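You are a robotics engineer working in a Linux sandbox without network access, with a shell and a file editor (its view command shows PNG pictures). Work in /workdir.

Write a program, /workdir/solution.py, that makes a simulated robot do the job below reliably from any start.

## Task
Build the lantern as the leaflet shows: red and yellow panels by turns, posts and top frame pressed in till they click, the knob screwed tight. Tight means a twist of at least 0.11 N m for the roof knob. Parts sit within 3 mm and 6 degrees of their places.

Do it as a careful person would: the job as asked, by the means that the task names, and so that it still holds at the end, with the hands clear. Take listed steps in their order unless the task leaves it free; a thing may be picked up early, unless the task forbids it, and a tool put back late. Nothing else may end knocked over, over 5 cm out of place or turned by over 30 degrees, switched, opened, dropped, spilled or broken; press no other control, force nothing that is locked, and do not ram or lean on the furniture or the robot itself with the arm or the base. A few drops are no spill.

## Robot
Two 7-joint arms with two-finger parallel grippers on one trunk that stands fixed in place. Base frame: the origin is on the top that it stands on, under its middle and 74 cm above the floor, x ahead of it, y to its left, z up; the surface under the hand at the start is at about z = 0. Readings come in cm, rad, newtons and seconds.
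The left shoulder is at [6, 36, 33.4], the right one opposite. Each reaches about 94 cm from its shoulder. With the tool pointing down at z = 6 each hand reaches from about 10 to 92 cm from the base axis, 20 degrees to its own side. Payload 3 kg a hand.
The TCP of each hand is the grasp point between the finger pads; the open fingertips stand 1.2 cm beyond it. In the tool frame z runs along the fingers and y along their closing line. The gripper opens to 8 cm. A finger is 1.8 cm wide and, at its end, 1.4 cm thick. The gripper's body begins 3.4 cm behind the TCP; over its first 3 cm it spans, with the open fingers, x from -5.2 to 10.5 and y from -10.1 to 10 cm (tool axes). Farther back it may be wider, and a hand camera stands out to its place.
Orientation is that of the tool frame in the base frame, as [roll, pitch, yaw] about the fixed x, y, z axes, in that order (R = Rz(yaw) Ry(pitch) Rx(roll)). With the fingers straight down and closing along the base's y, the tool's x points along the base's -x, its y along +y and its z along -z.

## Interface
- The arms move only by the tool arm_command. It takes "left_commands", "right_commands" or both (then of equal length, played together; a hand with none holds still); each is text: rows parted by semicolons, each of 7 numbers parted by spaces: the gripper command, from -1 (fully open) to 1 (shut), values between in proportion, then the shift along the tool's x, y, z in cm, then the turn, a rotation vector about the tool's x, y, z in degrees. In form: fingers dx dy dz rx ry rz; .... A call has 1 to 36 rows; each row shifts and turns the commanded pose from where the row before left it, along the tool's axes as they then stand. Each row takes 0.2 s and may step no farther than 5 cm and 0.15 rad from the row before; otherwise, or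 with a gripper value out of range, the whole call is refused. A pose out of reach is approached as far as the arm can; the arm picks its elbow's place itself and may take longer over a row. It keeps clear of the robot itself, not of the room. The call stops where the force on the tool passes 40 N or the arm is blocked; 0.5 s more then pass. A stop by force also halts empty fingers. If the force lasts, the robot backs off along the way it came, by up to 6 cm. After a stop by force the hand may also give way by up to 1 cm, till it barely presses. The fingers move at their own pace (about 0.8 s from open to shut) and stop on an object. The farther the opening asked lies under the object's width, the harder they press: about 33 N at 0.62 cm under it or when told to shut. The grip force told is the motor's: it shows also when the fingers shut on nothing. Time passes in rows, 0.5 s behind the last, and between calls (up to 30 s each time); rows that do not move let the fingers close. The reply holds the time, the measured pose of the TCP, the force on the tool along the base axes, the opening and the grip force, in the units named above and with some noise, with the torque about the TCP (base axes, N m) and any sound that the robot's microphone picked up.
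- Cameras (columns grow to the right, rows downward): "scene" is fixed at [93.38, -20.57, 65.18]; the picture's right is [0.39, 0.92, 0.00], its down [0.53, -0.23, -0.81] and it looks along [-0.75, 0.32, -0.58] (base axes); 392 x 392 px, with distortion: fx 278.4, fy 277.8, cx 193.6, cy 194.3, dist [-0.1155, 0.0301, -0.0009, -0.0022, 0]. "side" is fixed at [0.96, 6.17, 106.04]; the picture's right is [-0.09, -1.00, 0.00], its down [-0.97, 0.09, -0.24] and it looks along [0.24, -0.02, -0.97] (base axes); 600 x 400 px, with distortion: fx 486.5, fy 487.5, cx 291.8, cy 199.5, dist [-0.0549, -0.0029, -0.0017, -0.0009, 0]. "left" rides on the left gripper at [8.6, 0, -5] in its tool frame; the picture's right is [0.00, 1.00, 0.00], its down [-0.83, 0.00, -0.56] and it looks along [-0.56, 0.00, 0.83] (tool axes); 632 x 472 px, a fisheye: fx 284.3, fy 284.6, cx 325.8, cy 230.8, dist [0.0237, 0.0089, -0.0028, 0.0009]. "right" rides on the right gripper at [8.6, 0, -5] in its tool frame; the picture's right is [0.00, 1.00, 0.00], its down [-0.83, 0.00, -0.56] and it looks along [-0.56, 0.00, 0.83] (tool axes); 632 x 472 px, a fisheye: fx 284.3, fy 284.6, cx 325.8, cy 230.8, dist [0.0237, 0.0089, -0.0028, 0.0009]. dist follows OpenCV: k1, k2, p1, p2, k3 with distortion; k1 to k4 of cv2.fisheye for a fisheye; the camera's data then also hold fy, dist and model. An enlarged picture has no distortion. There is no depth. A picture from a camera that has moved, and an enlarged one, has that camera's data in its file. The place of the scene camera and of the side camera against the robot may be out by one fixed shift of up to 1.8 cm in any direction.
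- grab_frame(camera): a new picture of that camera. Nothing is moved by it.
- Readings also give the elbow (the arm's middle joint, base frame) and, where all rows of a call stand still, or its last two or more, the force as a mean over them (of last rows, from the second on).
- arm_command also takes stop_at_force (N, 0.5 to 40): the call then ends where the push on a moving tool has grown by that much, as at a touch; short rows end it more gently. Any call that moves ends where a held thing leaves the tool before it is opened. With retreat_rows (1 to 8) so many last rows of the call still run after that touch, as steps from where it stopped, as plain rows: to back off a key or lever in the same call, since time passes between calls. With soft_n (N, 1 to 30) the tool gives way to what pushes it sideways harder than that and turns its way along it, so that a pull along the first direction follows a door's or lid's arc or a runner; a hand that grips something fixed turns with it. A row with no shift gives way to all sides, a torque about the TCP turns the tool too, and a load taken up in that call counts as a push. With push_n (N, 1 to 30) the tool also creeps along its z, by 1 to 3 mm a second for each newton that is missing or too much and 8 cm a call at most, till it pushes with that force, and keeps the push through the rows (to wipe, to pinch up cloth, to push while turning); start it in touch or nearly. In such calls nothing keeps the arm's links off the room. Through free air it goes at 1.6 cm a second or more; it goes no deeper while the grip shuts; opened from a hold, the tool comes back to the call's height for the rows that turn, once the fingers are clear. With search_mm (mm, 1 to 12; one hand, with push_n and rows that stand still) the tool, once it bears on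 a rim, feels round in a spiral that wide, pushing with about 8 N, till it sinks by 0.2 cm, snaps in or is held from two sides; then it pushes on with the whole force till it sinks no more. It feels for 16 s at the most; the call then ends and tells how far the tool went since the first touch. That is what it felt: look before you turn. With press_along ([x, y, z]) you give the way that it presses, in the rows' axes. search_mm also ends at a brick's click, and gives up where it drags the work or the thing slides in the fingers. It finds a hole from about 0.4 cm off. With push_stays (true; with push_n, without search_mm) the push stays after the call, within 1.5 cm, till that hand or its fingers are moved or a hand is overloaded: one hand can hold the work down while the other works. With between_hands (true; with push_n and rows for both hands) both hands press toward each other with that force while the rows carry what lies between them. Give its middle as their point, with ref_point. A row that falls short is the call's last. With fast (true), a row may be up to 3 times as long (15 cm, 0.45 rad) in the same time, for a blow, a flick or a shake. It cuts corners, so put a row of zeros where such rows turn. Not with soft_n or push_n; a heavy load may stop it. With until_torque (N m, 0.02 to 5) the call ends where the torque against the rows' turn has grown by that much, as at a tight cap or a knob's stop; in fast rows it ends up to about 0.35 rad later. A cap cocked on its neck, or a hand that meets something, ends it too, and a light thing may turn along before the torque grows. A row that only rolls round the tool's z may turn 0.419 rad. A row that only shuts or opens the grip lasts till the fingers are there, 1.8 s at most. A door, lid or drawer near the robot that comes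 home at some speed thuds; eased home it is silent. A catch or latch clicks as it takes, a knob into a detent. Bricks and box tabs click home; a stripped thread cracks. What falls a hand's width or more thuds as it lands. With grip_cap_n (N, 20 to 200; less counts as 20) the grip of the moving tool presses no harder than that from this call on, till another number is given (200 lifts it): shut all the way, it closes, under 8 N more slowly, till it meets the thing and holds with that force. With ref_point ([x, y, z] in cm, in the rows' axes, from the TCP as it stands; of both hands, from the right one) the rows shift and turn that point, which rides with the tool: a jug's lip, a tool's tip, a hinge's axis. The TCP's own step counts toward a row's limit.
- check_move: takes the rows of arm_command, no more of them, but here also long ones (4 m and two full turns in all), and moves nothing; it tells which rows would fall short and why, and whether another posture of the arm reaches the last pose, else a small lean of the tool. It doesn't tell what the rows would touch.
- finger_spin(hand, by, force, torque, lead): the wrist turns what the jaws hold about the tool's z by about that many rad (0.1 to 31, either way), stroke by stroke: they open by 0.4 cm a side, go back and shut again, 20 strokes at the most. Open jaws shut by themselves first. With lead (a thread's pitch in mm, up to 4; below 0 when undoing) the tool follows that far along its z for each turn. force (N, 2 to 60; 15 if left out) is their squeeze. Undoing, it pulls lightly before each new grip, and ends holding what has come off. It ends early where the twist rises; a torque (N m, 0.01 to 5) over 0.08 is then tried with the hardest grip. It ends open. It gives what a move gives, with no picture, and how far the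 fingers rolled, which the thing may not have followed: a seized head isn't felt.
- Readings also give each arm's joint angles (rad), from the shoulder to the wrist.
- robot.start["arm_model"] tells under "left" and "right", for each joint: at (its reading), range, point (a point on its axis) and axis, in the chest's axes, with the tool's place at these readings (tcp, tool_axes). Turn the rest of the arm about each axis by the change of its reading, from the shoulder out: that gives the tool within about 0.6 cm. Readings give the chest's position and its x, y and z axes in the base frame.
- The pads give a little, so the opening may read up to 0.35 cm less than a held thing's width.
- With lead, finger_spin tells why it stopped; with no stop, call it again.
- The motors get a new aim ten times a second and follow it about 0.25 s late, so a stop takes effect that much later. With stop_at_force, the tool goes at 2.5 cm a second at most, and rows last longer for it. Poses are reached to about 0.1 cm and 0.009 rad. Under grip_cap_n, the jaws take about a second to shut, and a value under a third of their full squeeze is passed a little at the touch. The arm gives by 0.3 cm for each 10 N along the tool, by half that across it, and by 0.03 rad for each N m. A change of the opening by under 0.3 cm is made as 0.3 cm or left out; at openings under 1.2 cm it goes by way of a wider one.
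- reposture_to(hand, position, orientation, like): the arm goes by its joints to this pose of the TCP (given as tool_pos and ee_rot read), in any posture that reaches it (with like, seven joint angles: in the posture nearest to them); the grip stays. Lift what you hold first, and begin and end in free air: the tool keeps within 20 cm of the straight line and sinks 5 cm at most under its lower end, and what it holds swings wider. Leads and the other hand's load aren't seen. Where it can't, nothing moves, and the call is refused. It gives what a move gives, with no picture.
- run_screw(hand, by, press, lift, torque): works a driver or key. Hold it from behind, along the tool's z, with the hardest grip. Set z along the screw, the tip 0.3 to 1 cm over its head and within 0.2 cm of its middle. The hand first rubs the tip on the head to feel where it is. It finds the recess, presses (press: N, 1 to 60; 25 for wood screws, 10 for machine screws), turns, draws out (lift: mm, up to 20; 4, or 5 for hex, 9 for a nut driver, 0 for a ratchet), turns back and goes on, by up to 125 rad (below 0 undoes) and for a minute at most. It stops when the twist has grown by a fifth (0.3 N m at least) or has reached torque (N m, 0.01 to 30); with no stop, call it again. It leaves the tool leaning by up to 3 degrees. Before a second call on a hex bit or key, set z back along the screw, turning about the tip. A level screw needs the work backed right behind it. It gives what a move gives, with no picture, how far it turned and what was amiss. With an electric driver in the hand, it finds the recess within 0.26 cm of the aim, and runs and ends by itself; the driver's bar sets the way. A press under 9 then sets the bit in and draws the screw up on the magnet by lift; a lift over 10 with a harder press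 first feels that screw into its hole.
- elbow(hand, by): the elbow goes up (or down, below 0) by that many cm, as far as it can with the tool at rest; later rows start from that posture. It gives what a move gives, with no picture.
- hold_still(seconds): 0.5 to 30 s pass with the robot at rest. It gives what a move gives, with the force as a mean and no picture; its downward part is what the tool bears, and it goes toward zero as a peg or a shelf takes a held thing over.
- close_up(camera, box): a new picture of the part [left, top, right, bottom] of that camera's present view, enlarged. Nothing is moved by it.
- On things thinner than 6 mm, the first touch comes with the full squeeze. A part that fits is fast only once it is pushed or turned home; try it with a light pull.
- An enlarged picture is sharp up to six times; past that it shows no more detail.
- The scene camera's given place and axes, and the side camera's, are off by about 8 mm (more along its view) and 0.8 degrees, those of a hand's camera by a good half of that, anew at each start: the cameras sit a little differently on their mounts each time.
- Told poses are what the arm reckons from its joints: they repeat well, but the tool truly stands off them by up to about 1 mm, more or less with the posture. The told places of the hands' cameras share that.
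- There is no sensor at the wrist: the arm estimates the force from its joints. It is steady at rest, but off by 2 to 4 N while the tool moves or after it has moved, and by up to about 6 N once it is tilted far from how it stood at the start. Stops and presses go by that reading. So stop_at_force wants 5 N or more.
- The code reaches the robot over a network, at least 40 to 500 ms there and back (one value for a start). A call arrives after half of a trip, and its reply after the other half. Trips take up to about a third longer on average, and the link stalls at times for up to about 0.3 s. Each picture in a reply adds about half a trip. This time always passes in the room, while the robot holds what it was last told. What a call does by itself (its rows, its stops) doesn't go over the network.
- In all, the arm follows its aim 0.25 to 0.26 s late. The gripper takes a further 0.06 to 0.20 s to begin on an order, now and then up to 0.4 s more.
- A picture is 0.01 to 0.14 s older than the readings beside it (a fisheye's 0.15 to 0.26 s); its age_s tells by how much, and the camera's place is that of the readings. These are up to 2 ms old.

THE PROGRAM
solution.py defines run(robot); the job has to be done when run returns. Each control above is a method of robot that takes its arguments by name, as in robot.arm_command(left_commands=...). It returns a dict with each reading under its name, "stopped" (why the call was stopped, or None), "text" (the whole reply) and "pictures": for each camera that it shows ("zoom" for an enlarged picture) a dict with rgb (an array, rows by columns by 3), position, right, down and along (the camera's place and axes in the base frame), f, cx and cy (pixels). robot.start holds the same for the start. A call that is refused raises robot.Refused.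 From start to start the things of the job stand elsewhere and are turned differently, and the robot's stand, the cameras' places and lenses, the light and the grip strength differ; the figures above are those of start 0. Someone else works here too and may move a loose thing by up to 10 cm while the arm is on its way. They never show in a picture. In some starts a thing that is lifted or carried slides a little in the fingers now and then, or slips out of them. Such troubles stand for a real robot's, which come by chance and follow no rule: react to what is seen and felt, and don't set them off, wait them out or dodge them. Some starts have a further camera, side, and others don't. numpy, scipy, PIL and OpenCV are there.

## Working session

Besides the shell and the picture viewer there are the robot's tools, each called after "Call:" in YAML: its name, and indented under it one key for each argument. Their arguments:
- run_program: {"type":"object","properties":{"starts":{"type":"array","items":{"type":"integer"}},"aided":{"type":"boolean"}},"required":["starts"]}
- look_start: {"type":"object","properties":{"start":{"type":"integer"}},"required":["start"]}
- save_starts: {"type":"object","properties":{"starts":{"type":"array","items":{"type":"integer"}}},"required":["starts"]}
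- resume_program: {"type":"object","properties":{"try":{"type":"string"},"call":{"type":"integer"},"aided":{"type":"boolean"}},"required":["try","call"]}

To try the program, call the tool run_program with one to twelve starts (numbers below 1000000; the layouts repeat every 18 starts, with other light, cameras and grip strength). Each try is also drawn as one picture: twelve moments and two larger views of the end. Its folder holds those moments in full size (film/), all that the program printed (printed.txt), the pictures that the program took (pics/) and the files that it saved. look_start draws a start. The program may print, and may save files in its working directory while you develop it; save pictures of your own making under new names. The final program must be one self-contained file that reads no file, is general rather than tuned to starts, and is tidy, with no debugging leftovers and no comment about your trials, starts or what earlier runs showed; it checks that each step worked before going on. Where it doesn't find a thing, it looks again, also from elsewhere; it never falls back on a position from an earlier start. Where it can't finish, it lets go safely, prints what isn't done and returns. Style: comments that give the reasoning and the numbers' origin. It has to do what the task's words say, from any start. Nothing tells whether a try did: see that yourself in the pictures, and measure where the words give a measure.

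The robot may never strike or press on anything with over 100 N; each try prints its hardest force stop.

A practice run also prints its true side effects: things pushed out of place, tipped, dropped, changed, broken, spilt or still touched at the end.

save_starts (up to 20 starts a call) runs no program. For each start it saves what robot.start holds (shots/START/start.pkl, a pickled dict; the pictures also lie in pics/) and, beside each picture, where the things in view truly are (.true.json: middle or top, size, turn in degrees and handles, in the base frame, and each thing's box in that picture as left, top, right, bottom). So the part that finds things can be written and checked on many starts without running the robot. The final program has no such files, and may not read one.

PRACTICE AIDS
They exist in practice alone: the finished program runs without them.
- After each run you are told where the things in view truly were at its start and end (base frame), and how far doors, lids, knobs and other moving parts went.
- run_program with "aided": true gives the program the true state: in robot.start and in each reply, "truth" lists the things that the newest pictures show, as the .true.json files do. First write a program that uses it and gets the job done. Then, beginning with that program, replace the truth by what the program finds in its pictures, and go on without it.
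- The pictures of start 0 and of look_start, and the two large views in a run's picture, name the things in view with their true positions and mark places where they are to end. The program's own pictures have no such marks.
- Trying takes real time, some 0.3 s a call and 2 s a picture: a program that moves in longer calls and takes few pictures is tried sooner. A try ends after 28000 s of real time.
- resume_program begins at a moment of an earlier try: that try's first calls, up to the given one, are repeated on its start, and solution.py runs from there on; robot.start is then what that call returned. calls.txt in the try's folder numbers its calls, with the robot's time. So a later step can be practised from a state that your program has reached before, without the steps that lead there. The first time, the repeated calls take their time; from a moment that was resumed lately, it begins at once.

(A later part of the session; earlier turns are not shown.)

```bash
cd /workdir && for r in runs/055_start162 runs/055_start164 runs/055_start171 runs/055_start179; do echo "#### $r"; grep -E "@\*|snug|===== (top|red|yel)| touch " $r/log.txt | sed -E 's/ seen.*//' | cut -c1-150 | awk '/===== red/{f=1} /===== top/{exit} f' ; done | head -230
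```

```text
#### runs/055_start162
1734 ===== red panel (36.54 40.45 0.60 T0.0 y90.0) 1163.1 call 2084
1753  touch 11.063 [0. 0.] [ 0.028 -0.063] [-1.  -0.6 -0.6]
1777       @* arm_ 1217.3 [33.75, 0.7, 10.07] F [-0.6, 0.4, -0.7] w 0.25 P[ 0  ?  ?  ?  ?  ?]
1777  touch -0.0 [0. 0.] [ 0.046 -0.069] [-0.6  0.4 -0.7]
1777  snug [ 0.014 -0.047  0.45  -0.    -0.004  0.002] [-0.047  0.088] [-0.2 -0.3 -2.2]
1778       @* arm_ 1219.5 [33.68, 0.86, 10.06] F [0.3, 0.1, 0.2] w 0.25 P[-1  ?  ?  ?  ?  ?]
1778  snug down [ 0.024 -0.017 -0.01  -0.004 -0.008  0.002] [0.3 0.1 0.2]
1783 ===== red panel (23.94 40.45 0.60 T0.0 y90.0) 1227.5 call 2136
1807  touch -0.004 [0. 0.] [0.045 0.011] [-1.6  0.3 -2. ]
1809 ===== red panel (36.35 40.58 0.60 T0.0 y89.9) 1265.9 call 2162
1832       @* arm_ 1302.5 [34.08, 9.61, 10.83] F [-1.8, 1.5, -0.9] w 0.25 P[-1  ?  0  ?  ?  ?]
1832  touch -0.035 [0. 0.] [ 0.051 -0.093] [-1.8  1.5 -0.9]
1833  snug [-0.064  0.099  0.48   0.003 -0.002  0.004] [-0.053 -0.085] [ 0.4  2.7 -2.4]
1834       @* arm_ 1304.7 [33.99, 9.5, 10.85] F [-0.4, 1.8, -1.1] w 0.25 P[-1  ? -1  ?  ?  ?]
1834  snug down [ 0.016  0.059  0.02  -0.003 -0.003  0.004] [-0.4  1.8 -1.1]
1838 ===== red panel (19.74 40.45 0.60 T0.0 y90.0) 1313.0 call 2195
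1865  touch -0.027 [0. 0.] [-0.031 -0.044] [-2.5  0.7 -1.6]
1867 ===== red panel (36.37 40.62 0.60 T0.0 y89.8) 1359.2 call 2228
1888       @* arm_ 1393.2 [26.05, 5.62, 10.78] F [-1.2, 1.0, 1.3] w 0.25 P[-1  ? -1  ?  0  ?]
1888  touch 0.007 [0. 0.] [0.024 0.027] [-1.2  1.   1.3]
1889  snug [-0.06   0.007  0.45   0.     0.005  0.   ] [ 0.1   -0.004] [-2.8  1.3 -1.1]
1890       @* arm_ 1395.3 [26.27, 5.55, 10.78] F [-2.7, 1.1, -1.4] w 0.25 P[-1  ? -1  ? -2  ?]
1890  snug down [ 0.02  -0.063  0.     0.001  0.008 -0.002] [-2.7  1.1 -1.4]
1891       @* arm_ 1396.6 [26.27, 5.54, 10.77] F [-0.5, 0.1, -1.8] w 0.71 P[-1  ? -1  ? -1  ?]
1894 ===== yellow panel (40.74 40.46 0.60 T0.0 y90.0) 1403.3 call 2261
1920       @* arm_ 1439.8 [36.46, 5.1, 10.05] F [-0.6, 0.5, -2.3] w 0.25 P[-1  0 -1  ? -1  ?]
1920  touch 0.003 [0. 0.] [ 0.051 -0.045] [-0.6  0.5 -2.3]
1922       @* arm_ 1440.8 [36.27, 5.13, 10.55] F [-0.2, 0.3, -2.1] w 0.25 P[-1  0 -1  ? -2  ?]
1922  snug [ 0.01   0.023  0.5   -0.    -0.005 -0.   ] [-0.1    0.004] [-0.2  0.3 -2.1]
1923       @* arm_ 1442.0 [36.25, 5.07, 10.05] F [0.7, 0.2, -1.5] w 0.25 P[-1 -1 -1  ? -2  ?]
1923  snug down [-0.01  -0.037  0.    -0.    -0.008 -0.002] [ 0.7  0.2 -1.5]
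1928 ===== yellow panel (32.34 40.45 0.60 T0.0 y90.0) 1450.0 call 2298
1964       @* arm_ 1485.5 [28.54, 0.85, 10.09] F [0.3, 0.4, -1.2] w 0.25 P[-1 -1 -1  ? -2  0]
1964  touch -0.002 [0. 0.] [-0.037 -0.01 ] [ 0.3  0.4 -1.2]
1965  snug [ 0.054 -0.05   0.47  -0.011 -0.004  0.003] [0.053 0.085] [-1.9 -2.4 -2.5]
1967       @* arm_ 1487.7 [28.65, 0.95, 10.09] F [-0.9, -0.9, -1.2] w 0.25 P[-1 -1 -1  ? -2 -1]
1967  snug down [ 0.004 -0.07   0.    -0.01  -0.002  0.003] [-0.9 -0.9 -1.2]
1968       @* arm_ 1489.0 [28.65, 1.04, 10.1] F [-0.6, 0.5, -2.3] w 0.71 P[-1 -1 -1  ? -2  0]
1971       @* arm_ 1492.3 [28.61, 1.07, 13.07] F [-0.4, 0.3, -3.4] w 0.71 P[-1 -1 -1  ? -2 -1]
1973 ===== yellow panel (28.14 40.45 0.60 T0.0 y90.0) 1495.7 call 2330
2057       @* arm_ 1538.7 [28.93, 9.96, 11.48] F [-1.1, 2.1, -1.0] w 0.25 P[-1 -1 -1  0 -2 -1]
2057  touch -0.062 [0. 0.] [ 0.062 -0.019] [-1.1  2.1 -1. ]
2058  snug [-0.054  0.077  0.44   0.01   0.01  -0.001] [ 0.047 -0.088] [-1.5  1.7 -3.2]
2059       @* arm_ 1540.8 [28.95, 9.84, 11.46] F [-2.1, 0.7, -2.1] w 0.25 P[-1 -1 -1 -1 -2 -1]
2059  snug down [-0.074  0.057 -0.02   0.001  0.003 -0.001] [-2.1  0.7 -2.1]
#### runs/055_start164
 366 ===== red panel (41.65 35.46 0.60 T0.0 y88.8) 536.2 call 347
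 397       @* arm_ 580.0 [31.14, 0.25, 10.17] F [-2.4, -0.1, 0.9] w 0.25 P[ ?  ?  ?  ?  0  ?]
 397  touch -0.018 [0. 0.] [-0.036 -0.051] [-2.4 -0.1  0.9]
 397  snug [-0.07   0.05   0.49   0.001  0.005  0.   ] [0.1   0.005] [-2.9  0.7  0.5]
 399       @* arm_ 582.4 [31.33, 0.25, 10.18] F [-1.0, 1.0, 0.6] w 0.25 P[ ?  ?  ?  ? -1  ?]
 399  snug down [-0.01  -0.01   0.01   0.002  0.005  0.004] [-1.   1.   0.6]
 403 ===== red panel (29.05 35.73 0.60 T0.0 y88.8) 591.2 call 383
 447 ===== red panel (28.70 35.44 0.59 T1.3 y90.0) 620.6 call 431
 499 ===== red panel (28.69 35.50 0.58 T1.3 y89.6) 659.3 call 496
 547  touch -0.066 [0. 0.] [ 0.073 -0.047] [-2.   2.4  1. ]
 549 ===== red panel (41.41 35.43 0.60 T0.0 y89.8) 734.8 call 563
 575       @* arm_ 777.6 [38.65, 5.18, 10.83] F [-2.8, -0.9, 4.1] w 0.26 P[ ?  ?  0  ? -1  ?]
 575  touch 0.021 [0. 0.] [-0.077 -0.007] [-2.8 -0.9  4.1]
 576  snug [ 0.101  0.028  0.44   0.004  0.004 -0.002] [-0.045 -0.089] [1.3 4.8 0.8]
 577       @* arm_ 780.0 [38.59, 5.07, 10.84] F [-0.9, 3.6, 2.4] w 0.26 P[ ?  ? -1  ? -1  ?]
 577  snug down [ 0.031  0.068  0.01  -0.002  0.    -0.004] [-0.9  3.6  2.4]
 581 ===== red panel (24.85 35.82 0.60 T0.0 y88.8) 788.9 call 599
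 629  touch 0.017 [0. 0.] [ 0.058 -0.013] [-0.9  1.3  1.2]
 631 ===== red panel (41.42 35.41 0.60 T0.0 y89.8) 856.5 call 634
 665  touch 1.053 [0. 0.] [ 0.052 -0.013] [-1.9  2.2  2.6]
 667       @* arm_ 900.2 [39.29, -3.85, 10.83] F [-1.1, 1.6, 2.3] w 0.26 P[ 0  ? -1  ? -2  ?]
 669  snug [ 0.019  0.012  0.52  -0.006 -0.002 -0.001] [-0.054  0.084] [-0.1 -1.2 -2.1]
 671  snug down [ 0.039 -0.008  0.    -0.003 -0.002  0.   ] [0.3 1.5 2.5]
 677 ===== yellow panel (45.85 35.37 0.60 T0.0 y88.8) 912.7 call 671
 717       @* arm_ 959.4 [33.55, 4.9, 10.1] F [-2.0, 3.1, 1.7] w 0.26 P[ 0  ? -1  0 -2  ?]
 717  touch -0.019 [0. 0.] [-0.049 -0.028] [-2.   3.1  1.7]
 719  snug [0.001 0.088 0.47  0.003 0.007 0.007] [ 0.054 -0.084] [-0.9  6.3  0.9]
 720       @* arm_ 961.8 [33.66, 4.79, 10.08] F [-2.1, 2.5, 3.2] w 0.25 P[ 0  ? -1 -1 -2  ?]
 720  snug down [ 0.001  0.058 -0.02  -0.001  0.003  0.   ] [-2.1  2.5  3.2]
 722       @* arm_ 963.3 [33.69, 4.68, 10.11] F [-1.0, 1.4, 0.9] w 0.72 P[ 0  ? -1 -3 -2  ?]
 724       @* hold 965.0 [33.69, 4.69, 10.11] F [-1.3, 1.5, 1.0] w 0.72 P[ 0  ? -2 -3 -2  ?]
 725       @* arm_ 967.0 [33.68, 4.71, 13.07] F [-2.4, 1.5, -0.1] w 0.72 P[ 0  ? -2 -2 -2  ?]
 726       @* arm_ 967.9 [33.65, 4.7, 17.02] F [-1.7, 0.8, 0.2] w 0.72 P[ 0  ? -2 +2 -2  ?]
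 729 ===== yellow panel (37.45 35.55 0.60 T0.0 y88.8) 970.8 call 708
 763       @* arm_ 1010.4 [34.02, -4.15, 10.16] F [-1.7, 1.7, 3.9] w 0.26 P[ 0  ? -2 +2 -2 +1]
 763  touch 0.013 [0. 0.] [ 0.001 -0.07 ] [-1.7  1.7  3.9]
 764  snug [-0.021  0.052  0.42  -0.007  0.006 -0.004] [0.045 0.089] [-1.6 -1.6 -0.9]
 766       @* arm_ 1012.8 [34.07, -4.02, 10.19] F [-1.1, -0.7, 1.8] w 0.26 P[ 0  ? -2 +2 -2 -1]
 766  snug down [-0.041 -0.048  0.03  -0.005  0.002 -0.004] [-1.1 -0.7  1.8]
 767       @* arm_ 1014.3 [34.15, -3.89, 10.15] F [-1.6, 0.8, 2.4] w 0.72 P[ 0  ? -2 +2 -3 -2]
 772 ===== yellow panel (33.25 35.64 0.60 T0.0 y88.8) 1021.7 call 737
 814       @* arm_ 1070.4 [41.59, 0.7, 10.14] F [-1.2, -0.5, 2.4] w 0.25 P[ 0  0 -2 +2 -3 -2]
 814  touch -0.038 [0. 0.] [ 0.033 -0.055] [-1.2 -0.5  2.4]
 816  snug [ 0.06   0.09   0.53   0.007  0.003 -0.   ] [-0.1   -0.005] [ 2.5 -0.1  0.5]
 817       @* arm_ 1072.8 [41.43, 0.75, 10.15] F [0.1, -2.0, 3.2] w 0.26 P[ 0 -1 -2 +2 -3 -2]
 817  snug down [ 0.04   0.06   0.01  -0.002 -0.002  0.002] [ 0.1 -2.   3.2]
#### runs/055_start171
 488 ===== red panel (36.08 40.72 0.60 T0.0 y90.9) 692.7 call 445
 517       @* arm_ 732.4 [30.16, 1.41, 10.17] F [-0.7, -2.1, -0.2] w 0.25 P[ 0  ?  ?  ?  ?  ?]
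 517  touch 0.009 [0. 0.] [ 0.005 -0.01 ] [-0.7 -2.1 -0.2]
 518  snug [ 0.026 -0.009  0.49  -0.003 -0.004  0.002] [-0.053  0.085] [ 1.2 -2.2 -1.5]
 519       @* arm_ 734.7 [30.09, 1.59, 10.16] F [-1.5, -1.7, 0.7] w 0.25 P[-1  ?  ?  ?  ?  ?]
 519  snug down [ 0.036  0.011 -0.01  -0.01  -0.005  0.003] [-1.5 -1.7  0.7]
 520       @* arm_ 736.0 [29.97, 1.65, 10.15] F [-1.9, 0.1, -0.8] w 0.71 P[-2  ?  ?  ?  ?  ?]
 523 ===== red panel (23.48 40.51 0.60 T0.0 y90.9) 742.8 call 480
 548  touch 0.009 [0. 0.] [ 0.057 -0.042] [-0.9 -0.7  2.4]
 551 ===== red panel (36.22 40.60 0.60 T0.0 y89.7) 786.6 call 509
 588       @* arm_ 838.6 [29.69, 10.45, 12.39] F [-0.7, -0.8, -0.1] w 0.25 P[-3  ?  ?  ?  ?  ?]
 590       @* arm_ 840.3 [29.73, 10.43, 10.81] F [-0.7, 1.5, 1.2] w 0.25 P[-3  ?  0  ?  ?  ?]
 590  touch 0.037 [0. 0.] [ 0.019 -0.041] [-0.7  1.5  1.2]
 591  snug [-0.006  0.116  0.45   0.004 -0.004  0.001] [-0.047 -0.088] [ 0.   2.7 -2.9]
 592       @* arm_ 842.5 [29.61, 10.27, 10.78] F [-0.8, 3.7, 2.4] w 0.25 P[-3  ? -1  ?  ?  ?]
 592  snug down [-0.026  0.016 -0.03   0.006 -0.003 -0.   ] [-0.8  3.7  2.4]
 597 ===== red panel (19.28 40.45 0.60 T0.0 y90.9) 851.8 call 554
 626  touch 0.002 [0. 0.] [0.023 0.027] [-0.2 -1.7  1.4]
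 628 ===== red panel (36.20 40.54 0.60 T0.0 y89.2) 892.7 call 580
 659       @* arm_ 927.8 [22.1, 5.58, 10.1] F [-1.4, 0.0, 1.3] w 0.25 P[-4  ? -1  ?  0  ?]
 659  touch -0.077 [0. 0.] [ 0.03  -0.049] [-1.4  0.   1.3]
 660  snug [-0.04   0.051  0.45   0.002  0.007 -0.002] [0.1   0.004] [-3.8  0.1 -0.6]
 662       @* arm_ 930.1 [22.28, 5.54, 10.12] F [-4.2, 0.1, 1.2] w 0.25 P[-4  ? -1  ? -1  ?]
 662  snug down [-0.02  -0.049  0.02   0.001  0.008  0.001] [-4.2  0.1  1.2]
 669 ===== yellow panel (40.28 40.78 0.60 T0.0 y90.9) 938.5 call 609
 697  touch 0.939 [0. 0.] [ 0.072 -0.056] [-3.1 -1.2 -1.6]
 699       @* arm_ 971.4 [32.5, 6.04, 10.11] F [-1.7, -0.1, 1.0] w 0.25 P[-4  0 -1  ? -1  ?]
 701       @* arm_ 973.6 [32.32, 6.1, 10.55] F [1.1, -0.8, -3.5] w 0.25 P[-4  0 -2  ? -2  ?]
 701  snug [ 0.02   0.069  0.44   0.002 -0.005  0.002] [-0.1   -0.004] [ 1.1 -0.8 -3.5]
 703       @* arm_ 974.9 [32.36, 6.0, 10.09] F [0.0, -1.1, -1.2] w 0.25 P[-5 -1 -2  ? -2  ?]
 703  snug down [ 0.06  -0.031 -0.02  -0.003 -0.004  0.003] [ 0.  -1.1 -1.2]
 704       @* arm_ 976.3 [32.24, 6.05, 10.09] F [-1.5, -1.6, -2.2] w 0.71 P[-5 -3 -2  ? -2  ?]
 707       @* arm_ 979.8 [32.22, 6.08, 13.06] F [-2.3, -0.1, -1.4] w 0.71 P[-5 -2 -2  ? -2  ?]
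 711 ===== yellow panel (31.88 40.65 0.60 T0.0 y90.9) 983.6 call 642
 771       @* arm_ 1034.0 [24.7, 1.36, 10.12] F [-1.8, -0.8, 2.4] w 0.25 P[-5 -3 -2  ? -2  0]
 771  touch -0.011 [0. 0.] [-0.005 -0.008] [-1.8 -0.8  2.4]
 772  snug [-0.004 -0.067  0.43  -0.005  0.003  0.002] [0.047 0.088] [-3.1 -1.9 -2.1]
 774       @* arm_ 1036.4 [24.74, 1.53, 10.07] F [-3.2, 0.7, 0.4] w 0.25 P[-5 -3 -2  ? -2 -1]
 774  snug down [-0.054 -0.007 -0.05  -0.007  0.006  0.002] [-3.2  0.7  0.4]
 780 ===== yellow panel (27.68 40.58 0.60 T0.0 y90.9) 1044.9 call 695
 896  touch -0.036 [0. 0.] [0.058 0.042] [-0.9 -0.9  2.4]
 899 ===== yellow panel (40.26 40.57 0.60 T0.0 y90.0) 1101.8 call 794
 944       @* arm_ 1149.0 [24.43, 10.29, 10.11] F [-1.7, -0.2, 0.4] w 0.25 P[-5 -3 -2 +1 -2  0]
 944  touch -0.062 [0. 0.] [-0.001 -0.036] [-1.7 -0.2  0.4]
 946  snug [-0.036  0.069  0.43   0.005  0.005 -0.   ] [ 0.053 -0.085] [-3.7  1.9 -1.5]
 948       @* arm_ 1151.4 [24.53, 10.09, 10.1] F [-4.0, 1.6, -0.2] w 0.25 P[-5 -3 -2 -1 -2  0]
 948  snug down [-0.006 -0.031 -0.01   0.008  0.002  0.005] [-4.   1.6 -0.2]
 949       @* arm_ 1152.8 [24.52, 10.11, 10.09] F [-3.0, 0.8, -1.1] w 0.71 P[-5 -3 -2 -2 -3  0]
 952       @* arm_ 1157.3 [24.52, 10.11, 17.1] F [-0.7, -0.3, -2.2] w 0.71 P[-5 -3 -2 +1 -3  0]
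#### runs/055_start179
1297 ===== red panel (36.29 30.55 0.60 T0.0 y90.1) 1024.5 call 1281
1324       @* arm_ 1066.0 [29.94, -0.98, 10.06] F [-1.7, 0.0, 0.8] w 0.27 P[ ?  ?  0  ?  ?  ?]
1324  touch -0.087 [0. 0.] [0.067 0.015] [-1.7  0.   0.8]
1325  snug [-0.038  0.053  0.53   0.005 -0.002  0.002] [-0.041 -0.091] [ 0.1  3.7 -1.5]
1326       @* arm_ 1068.4 [29.86, -1.14, 10.06] F [2.9, 3.3, 1.1] w 0.27 P[ ?  ? -1  ?  ?  ?]
1326  snug down [ 0.002  0.023  0.     0.007 -0.004  0.002] [2.9 3.3 1.1]
1332 ===== red panel (23.69 30.53 0.60 T0.0 y90.1) 1077.1 call 1317
1361  touch 0.04 [0. 0.] [0.06  0.025] [-0.6  2.1  1.2]
1363 ===== red panel (36.14 30.53 0.60 T0.0 y-89.6) 1123.1 call 1345
1389  touch 0.901 [0. 0.] [ 0.027 -0.015] [-0.7  0.9 -1.3]
1390       @* arm_ 1161.5 [30.76, -10.0, 10.72] F [0.5, 2.9, 0.9] w 0.27 P[+1  ? -1  ?  ?  ?]
1391       @* hold 1162.6 [30.76, -10.0, 10.73] F [1.0, 3.1, -0.5] w 0.27 P[-1  ? -1  ?  ?  ?]
1392  snug [-0.023 -0.072  0.48  -0.004 -0.003  0.   ] [-0.058  0.081] [ 1.3 -0.7 -0.5]
1393  snug down [-0.023 -0.062  0.    -0.007 -0.002  0.002] [-1.4  1.1 -0.3]
1394       @* arm_ 1166.4 [30.62, -9.9, 10.72] F [-1.4, 0.0, -1.4] w 0.71 P[ 0  ? -1  ?  ?  ?]
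1395       @* hold 1168.1 [30.62, -9.91, 10.73] F [-1.4, -0.1, -1.5] w 0.71 P[-1  ? -1  ?  ?  ?]
1398 ===== red panel (19.49 30.53 0.60 T0.0 y90.1) 1173.1 call 1380
1423  touch 1.565 [0. 0.] [0.018 0.025] [-2.2 -0.8 -0.5]
1426  touch -0.035 [0.   0.13] [0.048 0.036] [0.5 0.6 1.1]
1428 ===== red panel (36.02 30.47 0.60 T0.0 y90.3) 1215.9 call 1412
1462       @* arm_ 1267.1 [22.54, -6.22, 11.89] F [-0.8, -1.9, 0.9] w 0.27 P[-2  ?  0  ?  ?  ?]
1462  touch 1.047 [0. 0.] [ 0.01 -0.  ] [-0.8 -1.9  0.9]
1463       @* arm_ 1268.6 [22.49, -6.31, 10.77] F [-1.2, 0.6, 2.7] w 0.27 P[-2  ?  0  ?  0  ?]
1466  snug [-0.069  0.001  0.47   0.006  0.005 -0.002] [0.1   0.009] [-4.9  0.1  0. ]
1467       @* arm_ 1272.2 [22.74, -6.25, 10.78] F [-3.4, 0.3, 1.9] w 0.27 P[-2  ?  0  ? -2  ?]
1467  snug down [ 0.021 -0.029  0.01  -0.003  0.006 -0.003] [-3.4  0.3  1.9]
1471 ===== yellow panel (40.49 30.56 0.60 T0.0 y90.1) 1280.4 call 1451
1501       @* arm_ 1325.4 [24.69, -1.59, 10.17] F [0.0, -0.6, 2.9] w 0.27 P[-2  ?  0  0 -2  ?]
1501  touch -0.036 [0. 0.] [-0.009 -0.03 ] [ 0.  -0.6  2.9]
1502       @* arm_ 1326.5 [24.74, -1.7, 10.58] F [-2.0, 0.7, -0.1] w 0.27 P[-3  ?  0  0 -2  ?]
1502  snug [-0.066  0.053  0.41   0.005  0.003  0.002] [ 0.058 -0.082] [-2.   0.7 -0.1]
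1503       @* arm_ 1327.8 [24.82, -1.73, 10.14] F [-2.5, 1.2, 2.2] w 0.27 P[-3  ?  0 -1 -2  ?]
1503  snug down [ 0.014  0.023 -0.03  -0.001  0.005  0.002] [-2.5  1.2  2.2]
1508 ===== yellow panel (32.09 30.55 0.60 T0.0 y90.1) 1336.5 call 1491
1541       @* arm_ 1383.5 [32.93, -5.31, 10.01] F [-1.5, -0.6, 2.9] w 0.27 P[-3  0  0 -1 -2  ?]
1541  touch -0.081 [0. 0.] [0.007 0.076] [-1.5 -0.6  2.9]
1542  snug [-0.011 -0.011  0.53  -0.007 -0.003  0.001] [-0.1  -0.01] [1.8 1.3 0. ]
1543       @* arm_ 1386.0 [32.79, -5.32, 10.02] F [0.2, 0.1, 1.0] w 0.27 P[-3 -1  0 -1 -2  ?]
1543  snug down [ 0.059  0.009  0.01  -0.003 -0.001 -0.001] [0.2 0.1 1. ]
1549 ===== yellow panel (27.89 30.54 0.60 T0.0 y90.1) 1395.0 call 1528
1573  touch 11.014 [0. 0.] [0.049 0.082] [-0.6 -0.1 -1.8]
1574       @* arm_ 1430.9 [23.98, -14.29, 25.06] F [0.3, 2.2, 0.4] w 0.27 P[-3 -1  0 -1 -3  ?]
1597       @* arm_ 1456.6 [25.67, -10.51, 10.09] F [0.5, 1.6, -1.2] w 0.27 P[-3 -1  0 -1 -3  0]
1597  touch -0.097 [0. 0.] [0.033 0.036] [ 0.5  1.6 -1.2]
1598       @* arm_ 1457.7 [25.72, -10.46, 10.55] F [-1.4, -3.2, -0.6] w 0.27 P[-4 -1  0 -1 -3  0]
1598  snug [-0.033 -0.132  0.46  -0.    -0.001  0.008] [0.041 0.091] [-1.4 -3.2 -0.6]
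1599       @* arm_ 1459.0 [25.68, -10.34, 10.08] F [-0.8, -2.9, -0.1] w 0.27 P[-4 -1  0 -1 -3 -1]
1599  snug down [-0.073 -0.012 -0.01  -0.007 -0.001  0.002] [-0.8 -2.9 -0.1]
1600       @* arm_ 1460.4 [25.71, -10.28, 10.07] F [-0.6, -0.4, 0.5] w 0.71 P[-4 -1  0 -1 -3  0]
1603       @* arm_ 1464.0 [25.69, -10.29, 13.02] F [-1.3, 0.3, -0.5] w 0.71 P[-4 -1  0 -1 -3 -1]
```

```bash
cd /workdir; wc -l src/*; grep -n "def " src/7_job* | head -80
```

```text
    62 src/0_dev.txt
   121 src/1_geometry.py
   257 src/2_vision.py
   339 src/3_kinds.py
   322 src/4_finding.py
   295 src/5_arm.py
   597 src/6_planner.py
   761 src/7_job.py
  2754 total
21:    def __init__(self, arms, table, planner):
24:    def robot_parts(self, arm):
28:    def glance(self, arm, load=NO_BALLS):
34:    def zoom(self, arm, spheres, margin=0.5):
40:    def measure(self, kind, pose, views, sigma, without, load=NO_BALLS, frame=None):
48:    def outlook(self, arm, x, y, z, yaw):
53:    def survey(self):
78:    def find_large_things(self, views):
91:    def calibrate(self, arm):
109:        def placing(values, view):
113:        def misses(values):
130:    def inspect(self, thing):
152:    def identify(self, thing, zooms, search, candidates):
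157:        def merit(entry):
174:    def locate(self, thing):
189:    def sight_perched(self, thing):
208:    def sight_loose(self, arm, thing):
223:    def sight_hold(self, arm, thing, hold, doubtful):
239:    def sight_from_beside(self, holder, thing):
250:    def sight_lantern(self, arm, held, load):
266:    def sight_slot(self, arm, held, stand, load):
273:    def sight_seated(self, arm, thing):
280:    def sight_flank(self, arm):
299:    def sight_leans(self):
325:    def __init__(self, robot):
332:    def pick(self, thing, way):
366:    def check_hold(self, thing):
376:    def carry(self, thing, goal):
389:    def aim(self, thing, doubtful=False):
416:    def lower(self, thing, offsets):
423:        def above():
427:        def home():
452:    def put(self, thing, seats):
486:    def snug(self, way):
497:    def let_go(self, way):
511:    def verify(self, thing, way):
526:    def regrip(self, thing, way, sunk):
546:    def screw(self, thing, way):
577:    def put_back(self, thing):
586:    def set_down(self):
594:    def move(self, thing, seats):
618:    def drag(self, thing):
639:    def make_room(self, thing):
652:    def next_part(self, kind):
656:        def urgency(thing):
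662:    def install(self, kind, seats):
679:    def nudge(self, slot, leans_in, before):
701:    def straighten(self):
726:    def survey(self):
735:    def missing(self):
740:    def finish(self):
750:def run(robot):
```

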